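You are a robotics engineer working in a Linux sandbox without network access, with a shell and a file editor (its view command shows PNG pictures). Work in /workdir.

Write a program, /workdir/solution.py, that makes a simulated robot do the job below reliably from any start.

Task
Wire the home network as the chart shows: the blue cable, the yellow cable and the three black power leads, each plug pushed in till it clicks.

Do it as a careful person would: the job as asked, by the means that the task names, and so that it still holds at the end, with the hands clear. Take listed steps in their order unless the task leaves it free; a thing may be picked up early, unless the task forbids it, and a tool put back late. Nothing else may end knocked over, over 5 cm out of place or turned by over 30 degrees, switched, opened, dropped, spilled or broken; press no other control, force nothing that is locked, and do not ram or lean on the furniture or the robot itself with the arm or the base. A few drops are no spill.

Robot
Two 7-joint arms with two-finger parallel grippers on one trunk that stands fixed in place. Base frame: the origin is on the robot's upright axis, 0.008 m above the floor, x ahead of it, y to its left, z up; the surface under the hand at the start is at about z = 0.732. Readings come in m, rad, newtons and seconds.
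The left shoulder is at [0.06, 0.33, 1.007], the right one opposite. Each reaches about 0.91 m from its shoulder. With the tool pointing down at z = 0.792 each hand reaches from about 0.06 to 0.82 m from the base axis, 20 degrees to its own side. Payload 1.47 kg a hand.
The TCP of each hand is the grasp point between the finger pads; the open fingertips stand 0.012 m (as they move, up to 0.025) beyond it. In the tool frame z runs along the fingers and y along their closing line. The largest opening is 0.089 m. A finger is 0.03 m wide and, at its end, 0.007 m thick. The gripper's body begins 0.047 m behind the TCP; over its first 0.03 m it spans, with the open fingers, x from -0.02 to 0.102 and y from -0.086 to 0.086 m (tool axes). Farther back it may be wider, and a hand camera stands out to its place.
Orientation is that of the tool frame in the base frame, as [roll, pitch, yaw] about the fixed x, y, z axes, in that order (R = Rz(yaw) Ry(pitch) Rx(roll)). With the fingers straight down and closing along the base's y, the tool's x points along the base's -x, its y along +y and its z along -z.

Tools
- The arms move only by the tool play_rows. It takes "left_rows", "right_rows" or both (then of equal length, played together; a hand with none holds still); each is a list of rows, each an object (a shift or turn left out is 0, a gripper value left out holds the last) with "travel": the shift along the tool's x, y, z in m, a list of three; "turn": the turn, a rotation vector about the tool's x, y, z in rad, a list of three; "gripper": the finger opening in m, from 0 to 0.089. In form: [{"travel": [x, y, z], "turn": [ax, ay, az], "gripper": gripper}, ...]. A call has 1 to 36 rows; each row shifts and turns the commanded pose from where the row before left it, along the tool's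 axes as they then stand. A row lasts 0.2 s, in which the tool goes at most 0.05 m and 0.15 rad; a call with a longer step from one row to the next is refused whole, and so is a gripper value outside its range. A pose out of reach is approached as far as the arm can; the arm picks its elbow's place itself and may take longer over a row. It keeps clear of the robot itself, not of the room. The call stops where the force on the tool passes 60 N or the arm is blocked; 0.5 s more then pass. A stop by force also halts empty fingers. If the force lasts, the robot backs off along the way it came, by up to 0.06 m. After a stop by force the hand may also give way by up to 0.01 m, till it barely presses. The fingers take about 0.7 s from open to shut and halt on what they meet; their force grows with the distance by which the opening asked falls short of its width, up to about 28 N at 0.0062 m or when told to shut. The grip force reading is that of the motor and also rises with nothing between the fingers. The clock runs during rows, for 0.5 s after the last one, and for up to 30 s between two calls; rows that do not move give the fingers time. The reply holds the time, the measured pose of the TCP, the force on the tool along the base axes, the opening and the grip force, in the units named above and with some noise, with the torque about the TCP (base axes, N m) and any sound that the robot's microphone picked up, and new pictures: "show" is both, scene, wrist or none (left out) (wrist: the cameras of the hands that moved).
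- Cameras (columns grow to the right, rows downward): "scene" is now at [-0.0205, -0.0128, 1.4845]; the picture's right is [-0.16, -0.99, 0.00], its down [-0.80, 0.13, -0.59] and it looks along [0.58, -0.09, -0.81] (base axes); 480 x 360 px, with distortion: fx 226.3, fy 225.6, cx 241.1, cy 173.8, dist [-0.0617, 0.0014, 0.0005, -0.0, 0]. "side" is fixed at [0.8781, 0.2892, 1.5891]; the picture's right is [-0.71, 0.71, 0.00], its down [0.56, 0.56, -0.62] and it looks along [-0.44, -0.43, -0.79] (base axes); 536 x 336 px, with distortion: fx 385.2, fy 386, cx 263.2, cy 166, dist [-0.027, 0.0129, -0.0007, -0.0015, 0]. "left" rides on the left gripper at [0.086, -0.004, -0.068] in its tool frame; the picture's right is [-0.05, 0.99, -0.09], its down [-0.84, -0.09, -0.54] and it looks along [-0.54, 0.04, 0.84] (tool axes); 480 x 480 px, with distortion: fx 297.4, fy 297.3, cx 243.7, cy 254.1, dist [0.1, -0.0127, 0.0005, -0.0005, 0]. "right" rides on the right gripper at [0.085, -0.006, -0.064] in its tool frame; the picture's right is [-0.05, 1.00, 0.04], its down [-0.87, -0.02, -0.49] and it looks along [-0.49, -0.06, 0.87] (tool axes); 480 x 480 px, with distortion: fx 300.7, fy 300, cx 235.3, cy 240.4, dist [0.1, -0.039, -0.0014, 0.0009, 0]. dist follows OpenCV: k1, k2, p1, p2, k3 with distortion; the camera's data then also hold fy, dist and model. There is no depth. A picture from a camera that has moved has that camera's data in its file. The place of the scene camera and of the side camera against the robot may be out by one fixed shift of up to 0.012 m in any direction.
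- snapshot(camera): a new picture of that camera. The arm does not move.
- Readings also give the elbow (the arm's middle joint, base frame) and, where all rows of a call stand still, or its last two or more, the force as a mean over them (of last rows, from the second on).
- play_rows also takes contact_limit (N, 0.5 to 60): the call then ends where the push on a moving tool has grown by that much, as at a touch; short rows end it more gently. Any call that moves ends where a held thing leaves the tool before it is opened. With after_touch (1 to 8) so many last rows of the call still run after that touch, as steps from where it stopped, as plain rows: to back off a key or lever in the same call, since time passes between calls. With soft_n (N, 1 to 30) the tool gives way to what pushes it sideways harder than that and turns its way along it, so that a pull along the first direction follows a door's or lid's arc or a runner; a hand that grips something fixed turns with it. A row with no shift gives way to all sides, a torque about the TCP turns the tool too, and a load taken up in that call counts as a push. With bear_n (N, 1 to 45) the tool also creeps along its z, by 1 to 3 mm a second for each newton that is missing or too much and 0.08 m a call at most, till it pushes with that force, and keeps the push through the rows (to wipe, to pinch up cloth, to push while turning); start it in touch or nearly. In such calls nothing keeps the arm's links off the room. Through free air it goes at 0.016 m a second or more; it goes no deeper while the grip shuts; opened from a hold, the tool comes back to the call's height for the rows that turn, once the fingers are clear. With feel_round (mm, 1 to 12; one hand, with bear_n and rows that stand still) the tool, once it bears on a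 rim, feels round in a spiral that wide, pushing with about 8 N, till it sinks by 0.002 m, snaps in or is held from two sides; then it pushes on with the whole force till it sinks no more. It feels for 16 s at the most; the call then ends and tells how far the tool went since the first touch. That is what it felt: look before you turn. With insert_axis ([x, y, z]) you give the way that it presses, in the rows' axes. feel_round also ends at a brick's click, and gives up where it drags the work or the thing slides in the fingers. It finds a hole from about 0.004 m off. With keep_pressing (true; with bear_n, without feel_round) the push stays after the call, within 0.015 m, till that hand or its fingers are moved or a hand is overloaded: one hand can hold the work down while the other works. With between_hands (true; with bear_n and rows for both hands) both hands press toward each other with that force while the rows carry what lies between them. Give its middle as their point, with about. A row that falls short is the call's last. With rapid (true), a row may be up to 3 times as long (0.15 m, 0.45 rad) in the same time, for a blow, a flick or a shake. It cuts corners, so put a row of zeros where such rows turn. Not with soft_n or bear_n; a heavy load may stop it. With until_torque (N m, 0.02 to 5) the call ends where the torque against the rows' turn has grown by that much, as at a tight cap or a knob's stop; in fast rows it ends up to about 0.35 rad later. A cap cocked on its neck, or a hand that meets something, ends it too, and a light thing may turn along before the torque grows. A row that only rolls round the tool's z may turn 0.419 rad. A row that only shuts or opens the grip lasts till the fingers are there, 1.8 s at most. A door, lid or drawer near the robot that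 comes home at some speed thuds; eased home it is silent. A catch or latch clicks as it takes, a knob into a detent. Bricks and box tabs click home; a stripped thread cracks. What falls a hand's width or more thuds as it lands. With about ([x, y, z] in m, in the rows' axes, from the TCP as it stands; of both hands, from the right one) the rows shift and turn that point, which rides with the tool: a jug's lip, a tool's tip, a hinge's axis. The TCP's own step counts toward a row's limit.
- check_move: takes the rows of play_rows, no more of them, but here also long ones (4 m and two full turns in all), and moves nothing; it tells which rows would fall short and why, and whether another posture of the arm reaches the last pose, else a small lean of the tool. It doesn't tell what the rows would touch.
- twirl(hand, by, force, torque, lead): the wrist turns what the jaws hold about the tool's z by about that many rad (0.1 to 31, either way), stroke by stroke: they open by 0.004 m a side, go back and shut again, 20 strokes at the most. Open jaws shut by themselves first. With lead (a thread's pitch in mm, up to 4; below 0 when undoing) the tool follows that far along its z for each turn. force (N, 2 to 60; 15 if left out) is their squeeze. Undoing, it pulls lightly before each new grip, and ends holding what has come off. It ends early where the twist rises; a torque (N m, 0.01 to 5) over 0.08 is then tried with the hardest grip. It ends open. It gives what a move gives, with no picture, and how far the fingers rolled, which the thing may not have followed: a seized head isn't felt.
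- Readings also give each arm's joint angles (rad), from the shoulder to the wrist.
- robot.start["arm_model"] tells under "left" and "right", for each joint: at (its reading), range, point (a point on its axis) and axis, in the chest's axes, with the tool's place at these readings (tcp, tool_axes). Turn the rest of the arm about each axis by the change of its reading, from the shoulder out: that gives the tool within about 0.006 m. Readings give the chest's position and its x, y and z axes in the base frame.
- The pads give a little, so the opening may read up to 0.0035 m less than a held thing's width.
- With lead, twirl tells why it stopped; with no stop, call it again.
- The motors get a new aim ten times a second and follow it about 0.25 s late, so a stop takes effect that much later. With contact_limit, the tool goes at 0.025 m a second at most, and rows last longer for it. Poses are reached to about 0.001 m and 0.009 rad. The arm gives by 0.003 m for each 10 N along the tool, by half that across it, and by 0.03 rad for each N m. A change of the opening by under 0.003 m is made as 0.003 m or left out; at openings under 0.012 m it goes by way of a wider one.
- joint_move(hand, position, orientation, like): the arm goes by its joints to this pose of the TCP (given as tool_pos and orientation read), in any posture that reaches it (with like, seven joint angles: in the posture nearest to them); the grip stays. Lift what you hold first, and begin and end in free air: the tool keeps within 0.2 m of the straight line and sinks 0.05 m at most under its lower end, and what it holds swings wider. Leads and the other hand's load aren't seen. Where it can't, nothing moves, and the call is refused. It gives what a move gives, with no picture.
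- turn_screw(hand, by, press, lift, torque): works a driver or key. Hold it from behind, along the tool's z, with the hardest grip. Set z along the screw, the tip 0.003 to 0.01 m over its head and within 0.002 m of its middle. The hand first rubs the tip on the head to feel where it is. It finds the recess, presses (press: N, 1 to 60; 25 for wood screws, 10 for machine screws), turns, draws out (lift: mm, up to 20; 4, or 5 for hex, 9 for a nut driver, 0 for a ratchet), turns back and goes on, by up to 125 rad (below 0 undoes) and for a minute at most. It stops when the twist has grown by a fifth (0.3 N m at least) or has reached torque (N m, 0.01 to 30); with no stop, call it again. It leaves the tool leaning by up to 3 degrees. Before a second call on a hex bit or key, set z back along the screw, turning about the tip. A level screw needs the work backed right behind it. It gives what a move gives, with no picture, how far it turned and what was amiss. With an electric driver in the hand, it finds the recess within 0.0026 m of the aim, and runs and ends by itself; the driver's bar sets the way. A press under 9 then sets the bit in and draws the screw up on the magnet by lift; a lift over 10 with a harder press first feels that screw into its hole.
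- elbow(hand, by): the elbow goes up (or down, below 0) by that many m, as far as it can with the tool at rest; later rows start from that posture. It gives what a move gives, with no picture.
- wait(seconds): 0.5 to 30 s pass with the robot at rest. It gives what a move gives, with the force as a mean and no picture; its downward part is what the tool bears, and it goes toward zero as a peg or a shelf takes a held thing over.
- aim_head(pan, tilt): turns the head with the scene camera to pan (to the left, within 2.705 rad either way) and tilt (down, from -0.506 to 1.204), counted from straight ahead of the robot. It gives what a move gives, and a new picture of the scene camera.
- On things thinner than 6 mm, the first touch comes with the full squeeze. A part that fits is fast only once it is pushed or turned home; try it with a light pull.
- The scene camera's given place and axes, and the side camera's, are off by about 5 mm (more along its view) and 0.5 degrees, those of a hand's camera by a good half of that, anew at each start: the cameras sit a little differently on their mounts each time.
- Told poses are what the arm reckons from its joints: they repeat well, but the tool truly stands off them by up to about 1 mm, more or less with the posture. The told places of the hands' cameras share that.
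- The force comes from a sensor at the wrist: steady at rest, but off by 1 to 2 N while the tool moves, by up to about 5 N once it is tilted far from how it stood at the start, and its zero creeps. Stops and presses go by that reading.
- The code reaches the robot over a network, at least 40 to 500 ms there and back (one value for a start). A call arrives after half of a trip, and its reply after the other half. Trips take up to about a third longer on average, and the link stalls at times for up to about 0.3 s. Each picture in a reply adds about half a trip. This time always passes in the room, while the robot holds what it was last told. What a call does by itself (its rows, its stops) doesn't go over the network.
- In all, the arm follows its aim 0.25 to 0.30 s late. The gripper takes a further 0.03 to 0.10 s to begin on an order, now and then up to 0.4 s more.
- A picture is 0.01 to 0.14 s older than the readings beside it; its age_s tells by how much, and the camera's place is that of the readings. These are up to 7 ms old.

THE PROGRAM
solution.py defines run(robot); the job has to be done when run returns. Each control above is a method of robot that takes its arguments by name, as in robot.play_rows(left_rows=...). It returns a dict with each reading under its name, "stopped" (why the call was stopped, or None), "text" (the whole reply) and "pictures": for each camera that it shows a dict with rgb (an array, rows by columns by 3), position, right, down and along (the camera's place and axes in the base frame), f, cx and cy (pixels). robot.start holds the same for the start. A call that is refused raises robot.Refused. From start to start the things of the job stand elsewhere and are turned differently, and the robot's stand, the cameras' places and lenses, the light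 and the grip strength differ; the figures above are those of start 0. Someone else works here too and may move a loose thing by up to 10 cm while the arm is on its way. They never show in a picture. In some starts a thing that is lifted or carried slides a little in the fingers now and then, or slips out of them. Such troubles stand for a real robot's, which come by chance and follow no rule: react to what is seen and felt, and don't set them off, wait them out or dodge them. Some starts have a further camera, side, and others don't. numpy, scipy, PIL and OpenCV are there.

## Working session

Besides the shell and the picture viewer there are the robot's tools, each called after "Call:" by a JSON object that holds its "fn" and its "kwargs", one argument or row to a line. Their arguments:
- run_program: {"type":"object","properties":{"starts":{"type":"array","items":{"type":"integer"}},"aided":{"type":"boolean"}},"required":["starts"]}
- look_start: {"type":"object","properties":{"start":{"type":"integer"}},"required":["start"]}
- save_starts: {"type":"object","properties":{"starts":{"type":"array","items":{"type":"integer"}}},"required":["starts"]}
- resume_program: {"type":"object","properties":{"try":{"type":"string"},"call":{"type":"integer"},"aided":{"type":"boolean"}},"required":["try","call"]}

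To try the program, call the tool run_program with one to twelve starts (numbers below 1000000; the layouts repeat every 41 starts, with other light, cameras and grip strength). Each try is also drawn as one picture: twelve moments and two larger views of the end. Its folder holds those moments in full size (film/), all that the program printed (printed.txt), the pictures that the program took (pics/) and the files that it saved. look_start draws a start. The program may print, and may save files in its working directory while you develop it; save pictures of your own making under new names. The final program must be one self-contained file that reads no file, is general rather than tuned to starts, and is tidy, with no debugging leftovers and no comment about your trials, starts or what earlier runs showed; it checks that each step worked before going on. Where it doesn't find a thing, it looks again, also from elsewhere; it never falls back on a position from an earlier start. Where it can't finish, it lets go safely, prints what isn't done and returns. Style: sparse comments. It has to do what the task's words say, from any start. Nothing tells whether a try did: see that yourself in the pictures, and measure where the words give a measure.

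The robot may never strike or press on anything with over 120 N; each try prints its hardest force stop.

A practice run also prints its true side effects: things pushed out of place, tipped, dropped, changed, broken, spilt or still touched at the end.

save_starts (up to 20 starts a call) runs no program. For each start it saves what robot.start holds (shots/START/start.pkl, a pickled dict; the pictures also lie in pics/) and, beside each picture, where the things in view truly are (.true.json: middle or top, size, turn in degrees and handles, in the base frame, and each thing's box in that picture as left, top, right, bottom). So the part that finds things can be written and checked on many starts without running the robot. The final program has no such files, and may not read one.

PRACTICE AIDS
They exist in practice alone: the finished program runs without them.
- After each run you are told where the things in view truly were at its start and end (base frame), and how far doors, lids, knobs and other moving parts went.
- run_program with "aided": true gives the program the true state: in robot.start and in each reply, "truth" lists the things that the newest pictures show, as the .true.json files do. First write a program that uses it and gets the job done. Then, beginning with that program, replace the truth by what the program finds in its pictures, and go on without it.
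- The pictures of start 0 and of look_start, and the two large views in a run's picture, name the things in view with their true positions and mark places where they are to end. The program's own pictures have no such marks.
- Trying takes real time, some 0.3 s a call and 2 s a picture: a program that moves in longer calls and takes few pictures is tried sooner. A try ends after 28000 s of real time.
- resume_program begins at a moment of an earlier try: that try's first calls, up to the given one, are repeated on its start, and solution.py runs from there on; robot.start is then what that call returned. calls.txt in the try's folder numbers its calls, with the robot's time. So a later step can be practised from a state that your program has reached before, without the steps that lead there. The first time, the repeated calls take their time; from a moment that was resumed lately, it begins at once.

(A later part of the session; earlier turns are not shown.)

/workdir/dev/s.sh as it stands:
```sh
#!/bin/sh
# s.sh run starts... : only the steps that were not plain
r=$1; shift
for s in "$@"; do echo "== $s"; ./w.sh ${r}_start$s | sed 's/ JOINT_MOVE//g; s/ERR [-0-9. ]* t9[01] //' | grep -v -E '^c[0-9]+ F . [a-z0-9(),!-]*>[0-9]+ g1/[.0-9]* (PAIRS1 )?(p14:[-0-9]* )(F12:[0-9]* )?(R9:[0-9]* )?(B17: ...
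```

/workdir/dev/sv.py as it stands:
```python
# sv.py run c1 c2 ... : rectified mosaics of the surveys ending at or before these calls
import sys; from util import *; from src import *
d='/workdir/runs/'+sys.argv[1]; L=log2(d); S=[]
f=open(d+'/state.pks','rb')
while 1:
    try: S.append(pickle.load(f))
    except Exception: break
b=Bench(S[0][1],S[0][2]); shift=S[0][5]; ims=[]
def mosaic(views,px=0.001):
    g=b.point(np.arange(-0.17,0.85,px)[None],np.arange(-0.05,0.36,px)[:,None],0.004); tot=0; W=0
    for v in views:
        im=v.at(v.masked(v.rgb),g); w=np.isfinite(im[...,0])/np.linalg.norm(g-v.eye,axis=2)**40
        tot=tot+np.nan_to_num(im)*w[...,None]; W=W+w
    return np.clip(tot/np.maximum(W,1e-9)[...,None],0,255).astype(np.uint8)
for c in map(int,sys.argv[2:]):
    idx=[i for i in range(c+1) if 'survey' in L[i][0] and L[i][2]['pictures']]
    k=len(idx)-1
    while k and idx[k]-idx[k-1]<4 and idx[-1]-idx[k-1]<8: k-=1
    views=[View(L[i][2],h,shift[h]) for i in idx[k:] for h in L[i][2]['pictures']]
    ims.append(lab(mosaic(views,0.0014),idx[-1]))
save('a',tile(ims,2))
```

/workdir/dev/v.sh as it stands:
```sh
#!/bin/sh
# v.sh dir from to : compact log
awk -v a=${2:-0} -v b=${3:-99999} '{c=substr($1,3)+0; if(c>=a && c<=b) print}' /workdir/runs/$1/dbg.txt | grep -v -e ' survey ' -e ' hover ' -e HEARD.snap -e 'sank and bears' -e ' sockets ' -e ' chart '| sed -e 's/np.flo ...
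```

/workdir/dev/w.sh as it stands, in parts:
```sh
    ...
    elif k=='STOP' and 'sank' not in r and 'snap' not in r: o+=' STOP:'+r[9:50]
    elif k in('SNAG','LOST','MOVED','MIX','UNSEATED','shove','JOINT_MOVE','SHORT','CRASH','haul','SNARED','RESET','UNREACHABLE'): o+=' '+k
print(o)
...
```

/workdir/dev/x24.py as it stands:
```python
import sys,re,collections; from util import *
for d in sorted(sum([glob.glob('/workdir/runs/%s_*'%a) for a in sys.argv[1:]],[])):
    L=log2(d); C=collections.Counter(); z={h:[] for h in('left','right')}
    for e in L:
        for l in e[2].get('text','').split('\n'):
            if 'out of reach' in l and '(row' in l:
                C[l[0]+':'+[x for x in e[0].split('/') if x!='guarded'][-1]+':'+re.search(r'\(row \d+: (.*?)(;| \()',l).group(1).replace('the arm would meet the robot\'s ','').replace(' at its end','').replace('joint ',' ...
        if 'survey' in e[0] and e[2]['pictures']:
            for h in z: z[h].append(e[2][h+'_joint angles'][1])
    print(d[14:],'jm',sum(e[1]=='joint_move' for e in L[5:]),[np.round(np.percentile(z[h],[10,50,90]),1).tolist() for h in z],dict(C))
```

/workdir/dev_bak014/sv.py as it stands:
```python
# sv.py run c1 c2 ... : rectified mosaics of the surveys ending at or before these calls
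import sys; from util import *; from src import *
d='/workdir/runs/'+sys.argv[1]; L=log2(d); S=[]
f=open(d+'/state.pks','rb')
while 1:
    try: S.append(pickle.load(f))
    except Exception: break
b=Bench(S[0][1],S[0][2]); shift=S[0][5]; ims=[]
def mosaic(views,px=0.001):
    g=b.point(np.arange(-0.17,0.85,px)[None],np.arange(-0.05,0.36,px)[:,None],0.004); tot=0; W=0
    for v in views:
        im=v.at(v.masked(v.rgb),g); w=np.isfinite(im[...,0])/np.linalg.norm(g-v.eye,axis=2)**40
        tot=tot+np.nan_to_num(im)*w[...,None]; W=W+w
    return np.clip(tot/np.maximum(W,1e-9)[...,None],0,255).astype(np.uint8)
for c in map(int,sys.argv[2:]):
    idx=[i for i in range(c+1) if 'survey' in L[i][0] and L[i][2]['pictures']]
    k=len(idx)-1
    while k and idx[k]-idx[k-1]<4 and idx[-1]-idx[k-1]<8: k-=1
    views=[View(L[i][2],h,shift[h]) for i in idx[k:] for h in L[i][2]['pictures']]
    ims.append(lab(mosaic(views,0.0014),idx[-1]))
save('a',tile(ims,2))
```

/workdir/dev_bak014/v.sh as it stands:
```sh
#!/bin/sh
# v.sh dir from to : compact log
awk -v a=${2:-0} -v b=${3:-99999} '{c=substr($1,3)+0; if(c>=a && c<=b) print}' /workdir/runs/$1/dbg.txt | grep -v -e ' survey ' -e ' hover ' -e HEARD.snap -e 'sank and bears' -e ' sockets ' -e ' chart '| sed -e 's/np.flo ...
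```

Call:
{"fn": "run_program", "kwargs": {
  "starts": [44,46,50,52,53,54,55,57,61,62,70,73],
  "aided": true
}}

```text
start 44: the program ran to its end; ended at 923 s after 378 calls; force stops 0; side effects: none; picture: runs/024_start44/film.png
truly, at the start (base frame, m): blue network cable middle [0.312, -0.013, 0.754]; blue network plug middle [0.318, 0.286, 0.756], turned 3.0 degrees; blue network plug middle [0.265, -0.308, 0.756], turned 168.0 degrees; yellow network cable middle [0.3, -0.102, 0.754]; yellow network plug middle [0.25, 0.112, 0.756], turned 22.0 degrees; yellow network plug middle [0.33, -0.319, 0.756], turned -169.0 degrees; black power lead middle [0.386, -0.227, 0.752]; black power plug middle [0.374, 0.038, 0.755], turned -5.0 degrees; black power plug middle [0.428, -0.452, 0.755], turned -108.0 degrees; black power lead middle [0.462, -0.191, 0.752]; black power plug middle [0.402, 0.064, 0.755], turned 44.0 degrees; black power plug middle [0.49, -0.451, 0.755], turned -135.0 degrees; black power lead middle [0.492, -0.042, 0.752]; black power plug middle [0.519, 0.231, 0.755], turned 8.0 degrees; black power plug middle [0.524, -0.316, 0.755], turned -175.0 degrees
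truly, at the end (base frame, m): blue network cable middle [0.404, -0.201, 0.767]; blue network plug middle [0.527, -0.01, 0.793], turned -90.0 degrees; blue network plug middle [0.529, -0.387, 0.793], turned -90.0 degrees; yellow network cable middle [0.412, 0.113, 0.773]; yellow network plug middle [0.526, 0.169, 0.793], turned -90.0 degrees; yellow network plug middle [0.526, 0.078, 0.794], turned -90.0 degrees; black power lead middle [0.429, -0.225, 0.772]; black power plug middle [0.527, -0.246, 0.793], turned -90.0 degrees; black power plug middle [0.527, -0.341, 0.793], turned -6.0 degrees; black power lead middle [0.464, -0.148, 0.766]; black power plug middle [0.525, -0.056, 0.793], turned -90.0 degrees; black power plug middle [0.526, -0.198, 0.793], turned -90.0 degrees; black power lead middle [0.431, 0.022, 0.764]; black power plug middle [0.524, 0.229, 0.793], turned -90.0 degrees; black power plug middle [0.525, -0.15, 0.793], turned -89.0 degrees
real time 1663

start 46: the program ran to its end; ended at 791 s after 353 calls; force stops 0; side effects: none; picture: runs/024_start46/film.png
truly, at the start (base frame, m): blue network cable middle [0.302, 0.044, 0.739]; blue network plug middle [0.251, 0.341, 0.743], turned 15.0 degrees; blue network plug middle [0.339, -0.254, 0.743], turned -166.0 degrees; yellow network cable middle [0.335, 0.017, 0.739]; yellow network plug middle [0.316, 0.237, 0.743], turned -6.0 degrees; yellow network plug middle [0.368, -0.203, 0.743], turned -166.0 degrees; black power lead middle [0.434, 0.079, 0.739]; black power plug middle [0.366, 0.336, 0.742], turned -12.0 degrees; black power plug middle [0.557, -0.17, 0.742], turned -166.0 degrees; black power lead middle [0.418, 0.069, 0.739]; black power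 plug middle [0.495, 0.314, 0.742], turned 6.0 degrees; black power plug middle [0.403, -0.163, 0.742], turned -127.0 degrees; black power lead middle [0.477, -0.008, 0.738]; black power plug middle [0.418, 0.267, 0.742], turned 12.0 degrees; black power plug middle [0.536, -0.283, 0.742], turned -168.0 degrees
truly, at the end (base frame, m): blue network cable middle [0.427, -0.091, 0.756]; blue network plug middle [0.53, 0.111, 0.78], turned -83.0 degrees; blue network plug middle [0.575, -0.264, 0.78], turned -83.0 degrees; yellow network cable middle [0.4, 0.217, 0.759]; yellow network plug middle [0.508, 0.288, 0.78], turned -83.0 degrees; yellow network plug middle [0.519, 0.198, 0.78], turned -83.0 degrees; black power lead middle [0.411, -0.027, 0.753]; black power plug middle [0.533, 0.065, 0.78], turned -83.0 degrees; black power plug middle [0.55, -0.076, 0.78], turned -83.0 degrees; black power lead middle [0.417, 0.135, 0.752]; black power plug middle [0.499, 0.348, 0.78], turned -83.0 degrees; black power plug middle [0.545, -0.029, 0.78], turned -83.0 degrees; black power lead middle [0.488, -0.102, 0.757]; black power plug middle [0.556, -0.124, 0.78], turned -83.0 degrees; black power plug middle [0.568, -0.218, 0.78], turned 97.0 degrees
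real time 1346

start 50: the program ran to its end; ended at 1346 s after 555 calls; force stops 0; side effects: none; picture: runs/024_start50/film.png
truly, at the start (base frame, m): blue network cable middle [0.372, 0.093, 0.752]; blue network plug middle [0.384, 0.395, 0.754], turned -1.0 degrees; blue network plug middle [0.345, -0.207, 0.754], turned 175.0 degrees; yellow network cable middle [0.383, 0.057, 0.754]; yellow network plug middle [0.353, 0.278, 0.755], turned 11.0 degrees; yellow network plug middle [0.402, -0.165, 0.754], turned -179.0 degrees; black power lead middle [0.499, 0.021, 0.752]; black power plug middle [0.412, 0.245, 0.754], turned -16.0 degrees; black power plug middle [0.546, -0.213, 0.754], turned 163.0 degrees; black power lead middle [0.508, 0.206, 0.752]; black power plug middle [0.523, 0.464, 0.754], turned 13.0 degrees; black power plug middle [0.532, -0.06, 0.754], turned 176.0 degrees; black power lead middle [0.538, 0.091, 0.75]; black power plug middle [0.47, 0.352, 0.754], turned 50.0 degrees; black power plug middle [0.593, -0.183, 0.754], turned -173.0 degrees
truly, at the end (base frame, m): blue network cable middle [0.447, -0.017, 0.766]; blue network plug middle [0.558, 0.181, 0.792], turned -85.0 degrees; blue network plug middle [0.587, -0.194, 0.792], turned -86.0 degrees; yellow network cable middle [0.39, 0.192, 0.771]; yellow network plug middle [0.308, 0.283, 0.758], turned -88.0 degrees; yellow network plug middle [0.552, 0.268, 0.792], turned -84.0 degrees; black power lead middle [0.484, -0.041, 0.769]; black power plug middle [0.573, -0.054, 0.792], turned -87.0 degrees; black power plug middle [0.581, -0.149, 0.792], turned 18.0 degrees; black power lead middle [0.46, 0.206, 0.761]; black power plug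 middle [0.539, 0.42, 0.792], turned -85.0 degrees; black power plug middle [0.567, 0.042, 0.792], turned -86.0 degrees; black power lead middle [0.474, 0.034, 0.766]; black power plug middle [0.56, 0.136, 0.792], turned -87.0 degrees; black power plug middle [0.571, -0.006, 0.792], turned -86.0 degrees
Not done: a yellow plug is not plugged in
real time 2084

start 52: the program ran to its end; ended at 776 s after 327 calls; force stops 0; side effects: none; picture: runs/024_start52/film.png
truly, at the start (base frame, m): blue network cable middle [0.42, 0.081, 0.747]; blue network plug middle [0.45, 0.377, 0.751], turned 10.0 degrees; blue network plug middle [0.347, -0.207, 0.751], turned -172.0 degrees; yellow network cable middle [0.449, -0.063, 0.747]; yellow network plug middle [0.492, 0.154, 0.751], turned -16.0 degrees; yellow network plug middle [0.458, -0.282, 0.751], turned -170.0 degrees; black power lead middle [0.504, -0.076, 0.746]; black power plug middle [0.535, 0.203, 0.75], turned -6.0 degrees; black power plug middle [0.474, -0.356, 0.75], turned 174.0 degrees; black power lead middle [0.6, 0.072, 0.747]; black power plug middle [0.682, 0.315, 0.75], turned 0.0 degrees; black power plug middle [0.51, -0.177, 0.75], turned 175.0 degrees; black power lead middle [0.619, -0.052, 0.747]; black power plug middle [0.614, 0.205, 0.75], turned -41.0 degrees; black power plug middle [0.528, -0.274, 0.75], turned 110.0 degrees
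truly, at the end (base frame, m): blue network cable middle [0.535, -0.101, 0.764]; blue network plug middle [0.679, 0.066, 0.788], turned -96.0 degrees; blue network plug middle [0.642, -0.309, 0.788], turned -95.0 degrees; yellow network cable middle [0.576, 0.201, 0.767]; yellow network plug middle [0.696, 0.245, 0.788], turned -96.0 degrees; yellow network plug middle [0.687, 0.154, 0.788], turned -95.0 degrees; black power lead middle [0.525, -0.165, 0.761]; black power plug middle [0.653, -0.168, 0.788], turned -96.0 degrees; black power plug middle [0.645, -0.263, 0.788], turned -55.0 degrees; black power lead middle [0.613, 0.119, 0.759]; black power plug middle [0.7, 0.304, 0.788], turned -96.0 degrees; black power plug middle [0.662, -0.073, 0.788], turned -95.0 degrees; black power lead middle [0.612, -0.052, 0.763]; black power plug middle [0.671, 0.021, 0.788], turned -96.0 degrees; black power plug middle [0.659, -0.121, 0.788], turned -96.0 degrees
real time 1304

start 53: the program ran to its end; ended at 892 s after 365 calls; force stops 0; side effects: none; picture: runs/024_start53/film.png
truly, at the start (base frame, m): blue network cable middle [0.289, -0.105, 0.75]; blue network plug middle [0.275, 0.192, 0.753], turned -19.0 degrees; blue network plug middle [0.393, -0.37, 0.753], turned -131.0 degrees; yellow network cable middle [0.386, -0.039, 0.75]; yellow network plug middle [0.351, 0.17, 0.753], turned 15.0 degrees; yellow network plug middle [0.317, -0.235, 0.753], turned 140.0 degrees; black power lead middle [0.44, -0.1, 0.75]; black power plug middle [0.409, 0.126, 0.753], turned -3.0 degrees; black power plug middle [0.433, -0.355, 0.753], turned -171.0 degrees; black power lead middle [0.461, 0.103, 0.749]; black power plug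 middle [0.361, 0.366, 0.753], turned 21.0 degrees; black power plug middle [0.577, -0.154, 0.753], turned -149.0 degrees; black power lead middle [0.507, 0.009, 0.749]; black power plug middle [0.42, 0.274, 0.753], turned 18.0 degrees; black power plug middle [0.586, -0.257, 0.753], turned -154.0 degrees
truly, at the end (base frame, m): blue network cable middle [0.446, -0.13, 0.765]; blue network plug middle [0.55, 0.076, 0.79], turned -84.0 degrees; blue network plug middle [0.591, -0.298, 0.79], turned -85.0 degrees; yellow network cable middle [0.421, 0.193, 0.769]; yellow network plug middle [0.531, 0.254, 0.79], turned -84.0 degrees; yellow network plug middle [0.541, 0.164, 0.79], turned -84.0 degrees; black power lead middle [0.467, -0.156, 0.767]; black power plug middle [0.575, -0.158, 0.791], turned -85.0 degrees; black power plug middle [0.586, -0.253, 0.79], turned -84.0 degrees; black power lead middle [0.435, 0.114, 0.766]; black power plug middle [0.522, 0.314, 0.79], turned -84.0 degrees; black power plug middle [0.564, -0.063, 0.79], turned -84.0 degrees; black power lead middle [0.456, -0.047, 0.765]; black power plug middle [0.554, 0.031, 0.791], turned -84.0 degrees; black power plug middle [0.57, -0.111, 0.79], turned -83.0 degrees
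real time 1542

start 54: the program ran to its end; ended at 784 s after 315 calls; force stops 0; side effects: none; picture: runs/024_start54/film.png
truly, at the start (base frame, m): blue network cable middle [0.307, -0.018, 0.743]; blue network plug middle [0.356, 0.28, 0.747], turned -7.0 degrees; blue network plug middle [0.253, -0.316, 0.747], turned 165.0 degrees; yellow network cable middle [0.334, -0.123, 0.744]; yellow network plug middle [0.34, 0.1, 0.747], turned -4.0 degrees; yellow network plug middle [0.336, -0.346, 0.747], turned -179.0 degrees; black power lead middle [0.363, -0.204, 0.743]; black power plug middle [0.368, 0.063, 0.746], turned 6.0 degrees; black power plug middle [0.346, -0.473, 0.746], turned -170.0 degrees; black power lead middle [0.456, -0.044, 0.744]; black power plug middle [0.559, 0.199, 0.746], turned -27.0 degrees; black power plug middle [0.496, -0.3, 0.746], turned -146.0 degrees; black power lead middle [0.45, -0.094, 0.743]; black power plug middle [0.444, 0.171, 0.746], turned -24.0 degrees; black power plug middle [0.425, -0.355, 0.746], turned -159.0 degrees; wiring chart middle [0.799, -0.112, 0.883], turned -92.0 degrees
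truly, at the end (base frame, m): blue network cable middle [0.392, -0.2, 0.76]; blue network plug middle [0.536, -0.027, 0.784], turned -96.0 degrees; blue network plug middle [0.498, -0.402, 0.784], turned -96.0 degrees; yellow network cable middle [0.434, 0.113, 0.763]; yellow network plug middle [0.554, 0.152, 0.784], turned -97.0 degrees; yellow network plug middle [0.545, 0.061, 0.784], turned -96.0 degrees; black power lead middle [0.429, -0.239, 0.759]; black power plug middle [0.51, -0.261, 0.785], turned -96.0 degrees; black power plug middle [0.501, -0.356, 0.784], turned -153.0 degrees; black power lead middle [0.445, 0.011, 0.757]; black power plug middle [0.559, 0.211, 0.784], turned -96.0 degrees; black power plug middle [0.52, -0.166, 0.784], turned -95.0 degrees; black power lead middle [0.457, -0.106, 0.76]; black power plug middle [0.53, -0.072, 0.784], turned -97.0 degrees; black power plug middle [0.515, -0.214, 0.784], turned -10.0 degrees
real time 1333

start 55: the program ran to its end; ended at 767 s after 329 calls; force stops 0; side effects: none; picture: runs/024_start55/film.png
truly, at the start (base frame, m): blue network cable middle [0.342, -0.053, 0.74]; blue network plug middle [0.368, 0.25, 0.743], turned -4.0 degrees; blue network plug middle [0.344, -0.354, 0.743], turned 179.0 degrees; yellow network cable middle [0.453, 0.055, 0.741]; yellow network plug middle [0.503, 0.265, 0.743], turned 1.0 degrees; yellow network plug middle [0.35, -0.141, 0.744], turned 151.0 degrees; black power lead middle [0.419, -0.006, 0.739]; black power plug middle [0.397, 0.256, 0.743], turned 24.0 degrees; black power plug middle [0.404, -0.273, 0.743], turned 146.0 degrees; black power lead middle [0.524, -0.075, 0.739]; black power plug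 middle [0.571, 0.192, 0.743], turned -26.0 degrees; black power plug middle [0.552, -0.345, 0.743], turned 179.0 degrees; black power lead middle [0.479, -0.137, 0.74]; black power plug middle [0.572, 0.119, 0.743], turned -6.0 degrees; black power plug middle [0.436, -0.406, 0.743], turned 152.0 degrees
truly, at the end (base frame, m): blue network cable middle [0.434, -0.171, 0.755]; blue network plug middle [0.574, 0.012, 0.781], turned -94.0 degrees; blue network plug middle [0.545, -0.364, 0.781], turned -95.0 degrees; yellow network cable middle [0.468, 0.147, 0.759]; yellow network plug middle [0.587, 0.191, 0.78], turned -95.0 degrees; yellow network plug middle [0.581, 0.099, 0.78], turned -93.0 degrees; black power lead middle [0.472, 0.052, 0.753]; black power plug middle [0.591, 0.25, 0.78], turned -94.0 degrees; black power plug middle [0.562, -0.127, 0.78], turned -95.0 degrees; black power lead middle [0.499, -0.1, 0.752]; black power plug middle [0.569, -0.034, 0.781], turned -95.0 degrees; black power plug middle [0.558, -0.175, 0.781], turned -94.0 degrees; black power lead middle [0.449, -0.198, 0.756]; black power plug middle [0.554, -0.223, 0.781], turned -95.0 degrees; black power plug middle [0.547, -0.318, 0.78], turned -13.0 degrees
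real time 1188

start 57: the program ran to its end; ended at 1400 s after 605 calls; force stops 0; side effects: none; picture: runs/024_start57/film.png
truly, at the start (base frame, m): blue network cable middle [0.316, 0.104, 0.746]; blue network plug middle [0.337, 0.396, 0.747], turned -19.0 degrees; blue network plug middle [0.344, -0.182, 0.747], turned 143.0 degrees; yellow network cable middle [0.34, 0.115, 0.745]; yellow network plug middle [0.404, 0.322, 0.747], turned -34.0 degrees; yellow network plug middle [0.347, -0.103, 0.747], turned -175.0 degrees; black power lead middle [0.337, 0.038, 0.743]; black power plug middle [0.281, 0.314, 0.746], turned 9.0 degrees; black power plug middle [0.394, -0.237, 0.746], turned -168.0 degrees; black power lead middle [0.493, 0.025, 0.743]; black power plug middle [0.405, 0.282, 0.746], turned 25.0 degrees; black power plug middle [0.539, -0.24, 0.746], turned 179.0 degrees; black power lead middle [0.483, 0.069, 0.743]; black power plug middle [0.47, 0.298, 0.746], turned 41.0 degrees; black power plug middle [0.464, -0.169, 0.746], turned -168.0 degrees
truly, at the end (base frame, m): blue network cable middle [0.42, -0.077, 0.758]; blue network plug middle [0.542, 0.118, 0.784], turned -89.0 degrees; blue network plug middle [0.547, -0.259, 0.784], turned -90.0 degrees; yellow network cable middle [0.438, 0.219, 0.764]; yellow network plug middle [0.54, 0.297, 0.784], turned -89.0 degrees; yellow network plug middle [0.541, 0.205, 0.784], turned -87.0 degrees; black power lead middle [0.437, 0.038, 0.759]; black power plug middle [0.541, 0.072, 0.784], turned -90.0 degrees; black power plug middle [0.543, -0.07, 0.784], turned -89.0 degrees; black power lead middle [0.478, -0.088, 0.764]; black power plug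 middle [0.543, -0.118, 0.784], turned -98.0 degrees; black power plug middle [0.544, -0.213, 0.784], turned -89.0 degrees; black power lead middle [0.473, 0.132, 0.754]; black power plug middle [0.538, 0.357, 0.784], turned -89.0 degrees; black power plug middle [0.542, -0.022, 0.784], turned -89.0 degrees
real time 2434

start 61: the program ran to its end; ended at 993 s after 427 calls; force stops 0; side effects: none; picture: runs/024_start61/film.png
truly, at the start (base frame, m): blue network cable middle [0.359, 0.069, 0.742]; blue network plug middle [0.375, 0.368, 0.746], turned 2.0 degrees; blue network plug middle [0.273, -0.215, 0.746], turned 152.0 degrees; yellow network cable middle [0.496, 0.152, 0.742]; yellow network plug middle [0.509, 0.366, 0.746], turned 9.0 degrees; yellow network plug middle [0.426, -0.055, 0.746], turned 154.0 degrees; black power lead middle [0.38, -0.062, 0.741]; black power plug middle [0.421, 0.205, 0.745], turned 9.0 degrees; black power plug middle [0.372, -0.322, 0.745], turned -161.0 degrees; black power lead middle [0.517, -0.015, 0.741]; black power plug middle [0.592, 0.216, 0.745], turned -37.0 degrees; black power plug middle [0.461, -0.243, 0.745], turned 160.0 degrees; black power lead middle [0.538, -0.133, 0.741]; black power plug middle [0.585, 0.103, 0.745], turned -51.0 degrees; black power plug middle [0.529, -0.397, 0.745], turned -179.0 degrees
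truly, at the end (base frame, m): blue network cable middle [0.453, -0.092, 0.757]; blue network plug middle [0.594, 0.084, 0.783], turned -95.0 degrees; blue network plug middle [0.561, -0.291, 0.783], turned -95.0 degrees; yellow network cable middle [0.521, 0.184, 0.762]; yellow network plug middle [0.61, 0.263, 0.783], turned 85.0 degrees; yellow network plug middle [0.602, 0.172, 0.783], turned 85.0 degrees; black power lead middle [0.469, -0.005, 0.76]; black power plug middle [0.588, 0.039, 0.783], turned -96.0 degrees; black power plug middle [0.576, -0.103, 0.783], turned -95.0 degrees; black power lead middle [0.517, 0.113, 0.759]; black power plug middle [0.612, 0.322, 0.783], turned -3.0 degrees; black power plug middle [0.58, -0.055, 0.783], turned -95.0 degrees; black power lead middle [0.5, -0.139, 0.76]; black power plug middle [0.572, -0.151, 0.783], turned -95.0 degrees; black power plug middle [0.564, -0.245, 0.783], turned 85.0 degrees
real time 1785

start 62: the program ran to its end; ended at 809 s after 325 calls; force stops 0; side effects: none; picture: runs/024_start62/film.png
truly, at the start (base frame, m): blue network cable middle [0.365, -0.189, 0.743]; blue network plug middle [0.305, 0.106, 0.747], turned 12.0 degrees; blue network plug middle [0.381, -0.488, 0.747], turned 176.0 degrees; yellow network cable middle [0.413, 0.081, 0.743]; yellow network plug middle [0.404, 0.304, 0.747], turned 1.0 degrees; yellow network plug middle [0.434, -0.14, 0.747], turned -173.0 degrees; black power lead middle [0.484, -0.185, 0.743]; black power plug middle [0.444, 0.091, 0.746], turned 1.0 degrees; black power plug middle [0.521, -0.462, 0.746], turned -172.0 degrees; black power lead middle [0.492, -0.067, 0.743]; black power plug middle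 [0.422, 0.202, 0.746], turned 23.0 degrees; black power plug middle [0.508, -0.343, 0.746], turned -177.0 degrees; black power lead middle [0.455, -0.075, 0.743]; black power plug middle [0.506, 0.201, 0.746], turned -11.0 degrees; black power plug middle [0.4, -0.351, 0.746], turned 169.0 degrees
truly, at the end (base frame, m): blue network cable middle [0.431, -0.17, 0.759]; blue network plug middle [0.573, 0.005, 0.784], turned -95.0 degrees; blue network plug middle [0.54, -0.37, 0.784], turned -96.0 degrees; yellow network cable middle [0.469, 0.141, 0.764]; yellow network plug middle [0.589, 0.183, 0.784], turned -95.0 degrees; yellow network plug middle [0.581, 0.093, 0.784], turned -95.0 degrees; black power lead middle [0.497, -0.228, 0.758]; black power plug middle [0.551, -0.23, 0.784], turned -96.0 degrees; black power plug middle [0.542, -0.325, 0.784], turned -154.0 degrees; black power lead middle [0.467, 0.059, 0.759]; black power plug middle [0.593, 0.243, 0.784], turned -95.0 degrees; black power plug middle [0.559, -0.134, 0.784], turned -95.0 degrees; black power lead middle [0.479, -0.07, 0.754]; black power plug middle [0.567, -0.04, 0.784], turned -96.0 degrees; black power plug middle [0.554, -0.182, 0.784], turned -95.0 degrees
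real time 1436

start 70: the program ran to its end; ended at 1282 s after 485 calls; force stops 0; side effects: none; picture: runs/024_start70/film.png
truly, at the start (base frame, m): blue network cable middle [0.281, -0.112, 0.735]; blue network plug middle [0.265, 0.19, 0.738], turned 6.0 degrees; blue network plug middle [0.299, -0.412, 0.738], turned -166.0 degrees; yellow network cable middle [0.3, -0.033, 0.735]; yellow network plug middle [0.288, 0.188, 0.738], turned -14.0 degrees; yellow network plug middle [0.329, -0.254, 0.738], turned -179.0 degrees; black power lead middle [0.465, -0.16, 0.736]; black power plug middle [0.456, 0.092, 0.738], turned 29.0 degrees; black power plug middle [0.439, -0.418, 0.738], turned -163.0 degrees; black power lead middle [0.492, -0.058, 0.734]; black power plug middle [0.522, 0.22, 0.738], turned -11.0 degrees; black power plug middle [0.522, -0.328, 0.738], turned -152.0 degrees; black power lead middle [0.452, 0.037, 0.735]; black power plug middle [0.324, 0.269, 0.738], turned 64.0 degrees; black power plug middle [0.545, -0.225, 0.738], turned -155.0 degrees; wiring chart middle [0.814, 0.067, 0.855], turned -84.0 degrees
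truly, at the end (base frame, m): blue network cable middle [0.431, -0.148, 0.752]; blue network plug middle [0.536, 0.046, 0.776], turned -84.0 degrees; blue network plug middle [0.577, -0.329, 0.776], turned -84.0 degrees; yellow network cable middle [0.441, 0.111, 0.766]; yellow network plug middle [0.517, 0.224, 0.776], turned -83.0 degrees; yellow network plug middle [0.527, 0.133, 0.776], turned -82.0 degrees; black power lead middle [0.468, -0.179, 0.754]; black power plug middle [0.56, -0.189, 0.776], turned -84.0 degrees; black power plug middle [0.57, -0.283, 0.776], turned -112.0 degrees; black power lead middle [0.434, -0.118, 0.747]; black power plug middle [0.54, 0.0, 0.776], turned -84.0 degrees; black power plug middle [0.555, -0.141, 0.776], turned -84.0 degrees; black power lead middle [0.436, 0.063, 0.746]; black power plug middle [0.509, 0.283, 0.776], turned -83.0 degrees; black power plug middle [0.55, -0.093, 0.775], turned -84.0 degrees
real time 2038

start 73: the program ran to its end; ended at 1112 s after 482 calls; force stops 0; side effects: none; picture: runs/024_start73/film.png
truly, at the start (base frame, m): blue network cable middle [0.313, -0.006, 0.74]; blue network plug middle [0.407, 0.269, 0.744], turned -36.0 degrees; blue network plug middle [0.288, -0.305, 0.744], turned 178.0 degrees; yellow network cable middle [0.396, 0.06, 0.74]; yellow network plug middle [0.496, 0.259, 0.744], turned -29.0 degrees; yellow network plug middle [0.33, -0.15, 0.744], turned 168.0 degrees; black power lead middle [0.443, -0.154, 0.739]; black power plug middle [0.496, 0.116, 0.743], turned -13.0 degrees; black power plug middle [0.418, -0.431, 0.743], turned 164.0 degrees; black power lead middle [0.419, -0.082, 0.742]; black power plug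 middle [0.393, 0.181, 0.743], turned -2.0 degrees; black power plug middle [0.405, -0.333, 0.743], turned -124.0 degrees; black power lead middle [0.522, -0.11, 0.739]; black power plug middle [0.562, 0.164, 0.743], turned 7.0 degrees; black power plug middle [0.521, -0.387, 0.743], turned 179.0 degrees
truly, at the end (base frame, m): blue network cable middle [0.409, -0.203, 0.757]; blue network plug middle [0.552, -0.029, 0.781], turned -95.0 degrees; blue network plug middle [0.52, -0.404, 0.781], turned -95.0 degrees; yellow network cable middle [0.447, 0.109, 0.76]; yellow network plug middle [0.567, 0.149, 0.781], turned -95.0 degrees; yellow network plug middle [0.559, 0.059, 0.781], turned -95.0 degrees; black power lead middle [0.43, -0.234, 0.758]; black power plug middle [0.53, -0.264, 0.781], turned -96.0 degrees; black power plug middle [0.522, -0.359, 0.781], turned -19.0 degrees; black power lead middle [0.446, 0.021, 0.756]; black power plug middle [0.57, 0.209, 0.781], turned -95.0 degrees; black power plug middle [0.538, -0.168, 0.781], turned -95.0 degrees; black power lead middle [0.407, -0.136, 0.754]; black power plug middle [0.546, -0.074, 0.781], turned -95.0 degrees; black power plug middle [0.534, -0.216, 0.781], turned -95.0 degrees
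real time 1748
```

```bash
cd /workdir/dev; ./s.sh 024 44 46 52 53 54 55 57 61 62 70 73; ./w.sh 024_start50 | sed 's/ JOINT_MOVE//g' | cut -c1-200; python3 x24.py 024 | cut -c1-250 | grep -v '{}'
```

```text
== 44
c284 F r a5(703,129,7,-101)->9 g1/.000 p14:4 R9:5 B17:5 B22:7 B26:9 OK
== 46
== 52
c209 F r a3(686,186,7,-114)->9 g1/.000 p14:6 R9:9 OK haul pinch0.0045 SHORT
== 53
c169 F l l6(120,164,7,87)->1 g1/.135 tow0.0796/0.0842 pinch0.0045
== 54
c255 F r u9(551,263,7,-99)->10 UNREACHABLE g1/.000 p14:6 R9:12 OK
== 55
== 57
c30 S r a3(598,18,5,-94)->9 g0/.010 END PAIRS2 lay(645,120,-89 c0.00)
c86 S r a3(428,33,7,-161)!->9 ERR 0.8 -1.6 -1.9 173 t59 g0/.000 MOVED shortinf spare-1.0000
c147 F l a4(39,270,7,100)->5 g0/.007 SHORT SHORT short0.0330 spare-1.0000
c167 F l a4(39,270,7,100)->5 g0/.010 MOVED shortinf spare-1.0000
c182 F l a4(39,270,7,100)->5 g0/.003 tow0.1803/0.2062 lay(30,200,71 c0.00)
c305 F r l7(419,208,7,-98)->2 g0/.000 short0.0005 spare-0.0009 END lay(360,250,-98 c0.00)
c325 F r l7(358,247,7,-105)->2 g1/.041 p14:2 F12:7 R9:8 B17:8 B22:8 B26:12 OK
c466 F l u8(97,188,7,97)->4 g1/.114 tow0.1427/0.0307 pinch0.0044
c488 F l u8(169,91,7,81)->4 g1/.031 short0.0016 spare-0.0106
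c508 F l u8(168,85,7,78)->4 g1/.051 SNAG SNAG
c534 F l u8(160,83,7,70)->4 g1/.000 tow0.0797/0.0184 pinch0.0044
== 61
c198 F l l6(-24,91,7,80)!->1 ERR 2.3 1.9 0.8 -179 t92 g1/.000 p14:8 R9:10 B17:12 OK
c222 F l a2(-31,219,7,91)!->0 g1/.000 p14:5 R9:5 B17:5 B22:6 B26:11 OK
c248 F l l7(392,185,7,-118)!->2 ERR 4.7 -2.1 0.8 -179 t88 g1/.133 tow0.1194/0.1194 pinch0.0022
c270 F r l7(395,184,7,-111)!->2 ERR 5.3 -1.3 0.8 -179 t88 g0/.014 lay(375,230,-113 c0.00)
== 62
== 70
c188 F l a0(12,168,7,110)->0 g1/.000 p14:2 F12:3 R9:4 B17:4 B22:4 B26:8 OK
c218 F l l6(74,245,7,68)->1 g0/.000 short0.0003 spare-0.0009 END lay(75,200,76 c0.00)
c293 F r l7(391,186,7,-99)->2 g0/.000 short0.0013 spare-0.0009 END lay(330,260,-93 c0.00)
c439 F l u8(99,196,7,91)->4 g1/.085 p14:7 R9:8 B17:8 B22:9 B26:13 OK
== 73
c48 S r a5(599,13,7,-85)->7 g0/.015 END lay(600,160,-88 c0.00) SHORT SHORT SNAG SHORT SHORT SHORT SHORT SHORT SHORT SNARED SHORT SHORT SNARED SHORT SHORT SNARED SHORT SHORT SHORT SHORT SHORT SHORT SHORT SHORT SHORT SHORT SHORT SHO
c258 F r l7(393,234,7,-96)->2 g0/.000 short0.0009 spare-0.0010 END lay(405,180,-103 c0.00)
c277 F r l7(403,179,7,-96)->2 g1/.008 p14:5 R9:7 B17:7 B22:8 B26:12 OK
c355 F r u9(544,251,7,-88)->10 g1/.000 SHORT SHORT short0.0356 spare-1.0000
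c374 F r u9(543,252,7,-88)->10 g1/.000 SHORT SHORT short0.0276 spare-1.0000
c393 F r u9(543,252,7,-88)->10 g1/.000 tow0.1112/0.1112 pinch0.0046
 MIX MIX MIX MIX MIX MIX
c29 S r a1(604,4,6,-86)->7 g0/.053 END PAIRS1 lay(615,120,-85 c0.00)
c50 S l a4(-49,26,7,93)->0 g0/.000 lay(-30,120,94 c0.00)
c70 F r a3(491,78,7,-75)->6 g1/.005 p14:4 R9:5 B17:5 B22:9 OK
c95 F l a2(127,161,7,112)->8 g1/.000 p14:5 R9:8 OK
c117 F l a0(64,67,7,111)->5 g1/.088 p14:2 F12:2 R9:3 B17:3 B22:7 OK
c144 S l u8(15,169,7,85)->4 g0/.000 lay(0,230,88 c0.00)
c164 F l a4(-39,116,7,119)->0 g1/.000 p14:5 R9:8 OK
c186 F l l6(112,217,7,89)->1 g0/.000 short0.0009 spare-0.0009 END lay(105,170,92 c0.00)
c207 F l l6(101,168,7,85)->1 g0/.012 lay(105,230,91 c0.00)
c227 F l l6(104,228,7,93)->1 g0/.000 short0.0011 spare-0.0021 END lay(105,180,94 c0.00)
c246 F l l6(104,178,7,89)->1 g0/.010 lay(150,230,93 c0.00)
c266 F l l7(586,176,7,-86)->2 g1/.001 p14:11 OK
c287 S l l6(-121,310,7,112)->1 ERR -2.4 -1.8 0.5 0 t89 g0/.000 tow0.1272/0.42 pinch0.0
c306 S l l6(-121,310,7,112)->1 g0/.000 lay(-30,180,113 c0.00) <thud>
c326 S l l6(-89,337,7,127)!->1 ERR -2.2 -1.4 20.5 0 t67 UNREACHABLE g0/.000 tow0.1674/0.3083 pinch0.0039
c351 F r a1(677,137,7,-79)->7 ERR 0.0 0.4 0.0 9 t90 g1/.000 p14:3 R9:4 B17:4 B22:9 OK
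c377 F r a5(682,92,7,-79)->9 ERR 0.2 0.7 0.0 17 t90 g1/.000 p14:5 R9:8 OK
c401 F r u9(586,249,7,-101)->10 g1/.000 p14:8 R9:10 OK
c426 F l u8(125,214,7,85)->4 g1/.000 p14:11 OK haul pinch0.0039 haul pinch0.0039 haul pinch0.0039 haul pinch0.0043
024_start52 jm 10 [[0.6, 0.7, 0.8], [0.6, 0.8, 1.0]] {'r:drag:the arm is stretched': 1}
024_start57 jm 43 [[0.8, 1.1, 1.3], [0.7, 1.0, 1.3]] {'l:reach_round:body': 2}
024_start73 jm 20 [[-0.1, 0.5, 0.8], [0.2, 1.1, 1.5]] {'r:carry:body': 5, 'r:withdraw:body': 7, 'r:look:body': 15, 'r:reach_round:body': 4}
```

```bash
cd /workdir/dev; python3 sv.py 024_start50 186 207 227 246 266 287 326 351 449 470; sh v.sh 024_start50 186 266 | grep -E "inspect|grasp|pick|END" | cut -c1-160; sh v.sh 024_start50 440 600 | grep -E "haul|cord|pinch|survey" | cut -c1-160
```

```text
[c190 t494] inspect l6(111,218,6,88 m0.86 e -0.9 -1.3 0.5 0 t90) raw 6.0 [0.03 0. ]
[c190 t494] grasp [3.182 0.35 0. ] cost 0.90 ready 0 blocked 0.000 width 0.029
[c196 t508] pick short 0.0009 spare -0.0009 [ 0.2 -0.1 0.1] 28.4
[c196 t508] END 0
[c211 t545] inspect l6(100,168,6,86 m0.87 e -0.7 -1.2 0.5 0 t90) raw 6.0 [0. 0.]
[c211 t545] grasp [1.583 0.04 0. ] cost 0.19 ready 0 blocked 0.012 width 0.015
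[c216 t556] pick short 0.0001 spare 0.0002 [ 0.2 -0.2 -0.1] 28.2
[c231 t591] inspect l6(104,229,6,90 m0.83 e -1.5 -1.5 0.5 0 t90) raw 5.8 [ 0.03 -0.03]
[c231 t591] grasp [ 0.085 -0.35 -0. ] cost 0.90 ready 0 blocked 0.000 width 0.029
[c235 t598] pick short 0.0011 spare -0.0021 [0.2 0. 0.6] 27.9
[c235 t598] END 0
[c250 t630] inspect l6(104,179,6,89 m0.88 e -1.3 -1.8 0.5 0 t90) raw 6.2 [0. 0.03]
[c250 t630] grasp [1.64 0.04 0. ] cost 0.30 ready 0 blocked 0.010 width 0.015
[c255 t641] pick short 0.0007 spare 0.0002 [ 0.2 -0.1 0.1] 27.8
[c449 t1133] haul yellow [-0.092 0.154 0.003] 0.9911
[c453 t1142] cord [-0.091 0.158 0.012] -1.05 0.9608
[c458 t1153] pinch 0.0039 0.0012 [0.4 0. 0.1]
[c470 t1191] haul yellow [0.192 0.296 0.003] 0.5
[c474 t1198] cord [0.192 0.296 0.012] 0.4938 0.9352
[c479 t1206] pinch 0.0039 0.0012 [0.1 0.2 0.1]
[c491 t1240] haul yellow [0.266 0.296 0.003] 1.0
[c495 t1248] cord [0.266 0.296 0.012] 0.7575 0.9578
[c500 t1258] pinch 0.0039 0.0009 [ 0.3 -0.1 -0.2]
[c512 t1293] haul yellow [0.39 0.296 0.003] 1.0
[c516 t1301] cord [0.39 0.296 0.004] 1.0508 0.9981
[c521 t1311] pinch 0.0043 0.0008 [-0.1 0.1 -0.2]
```

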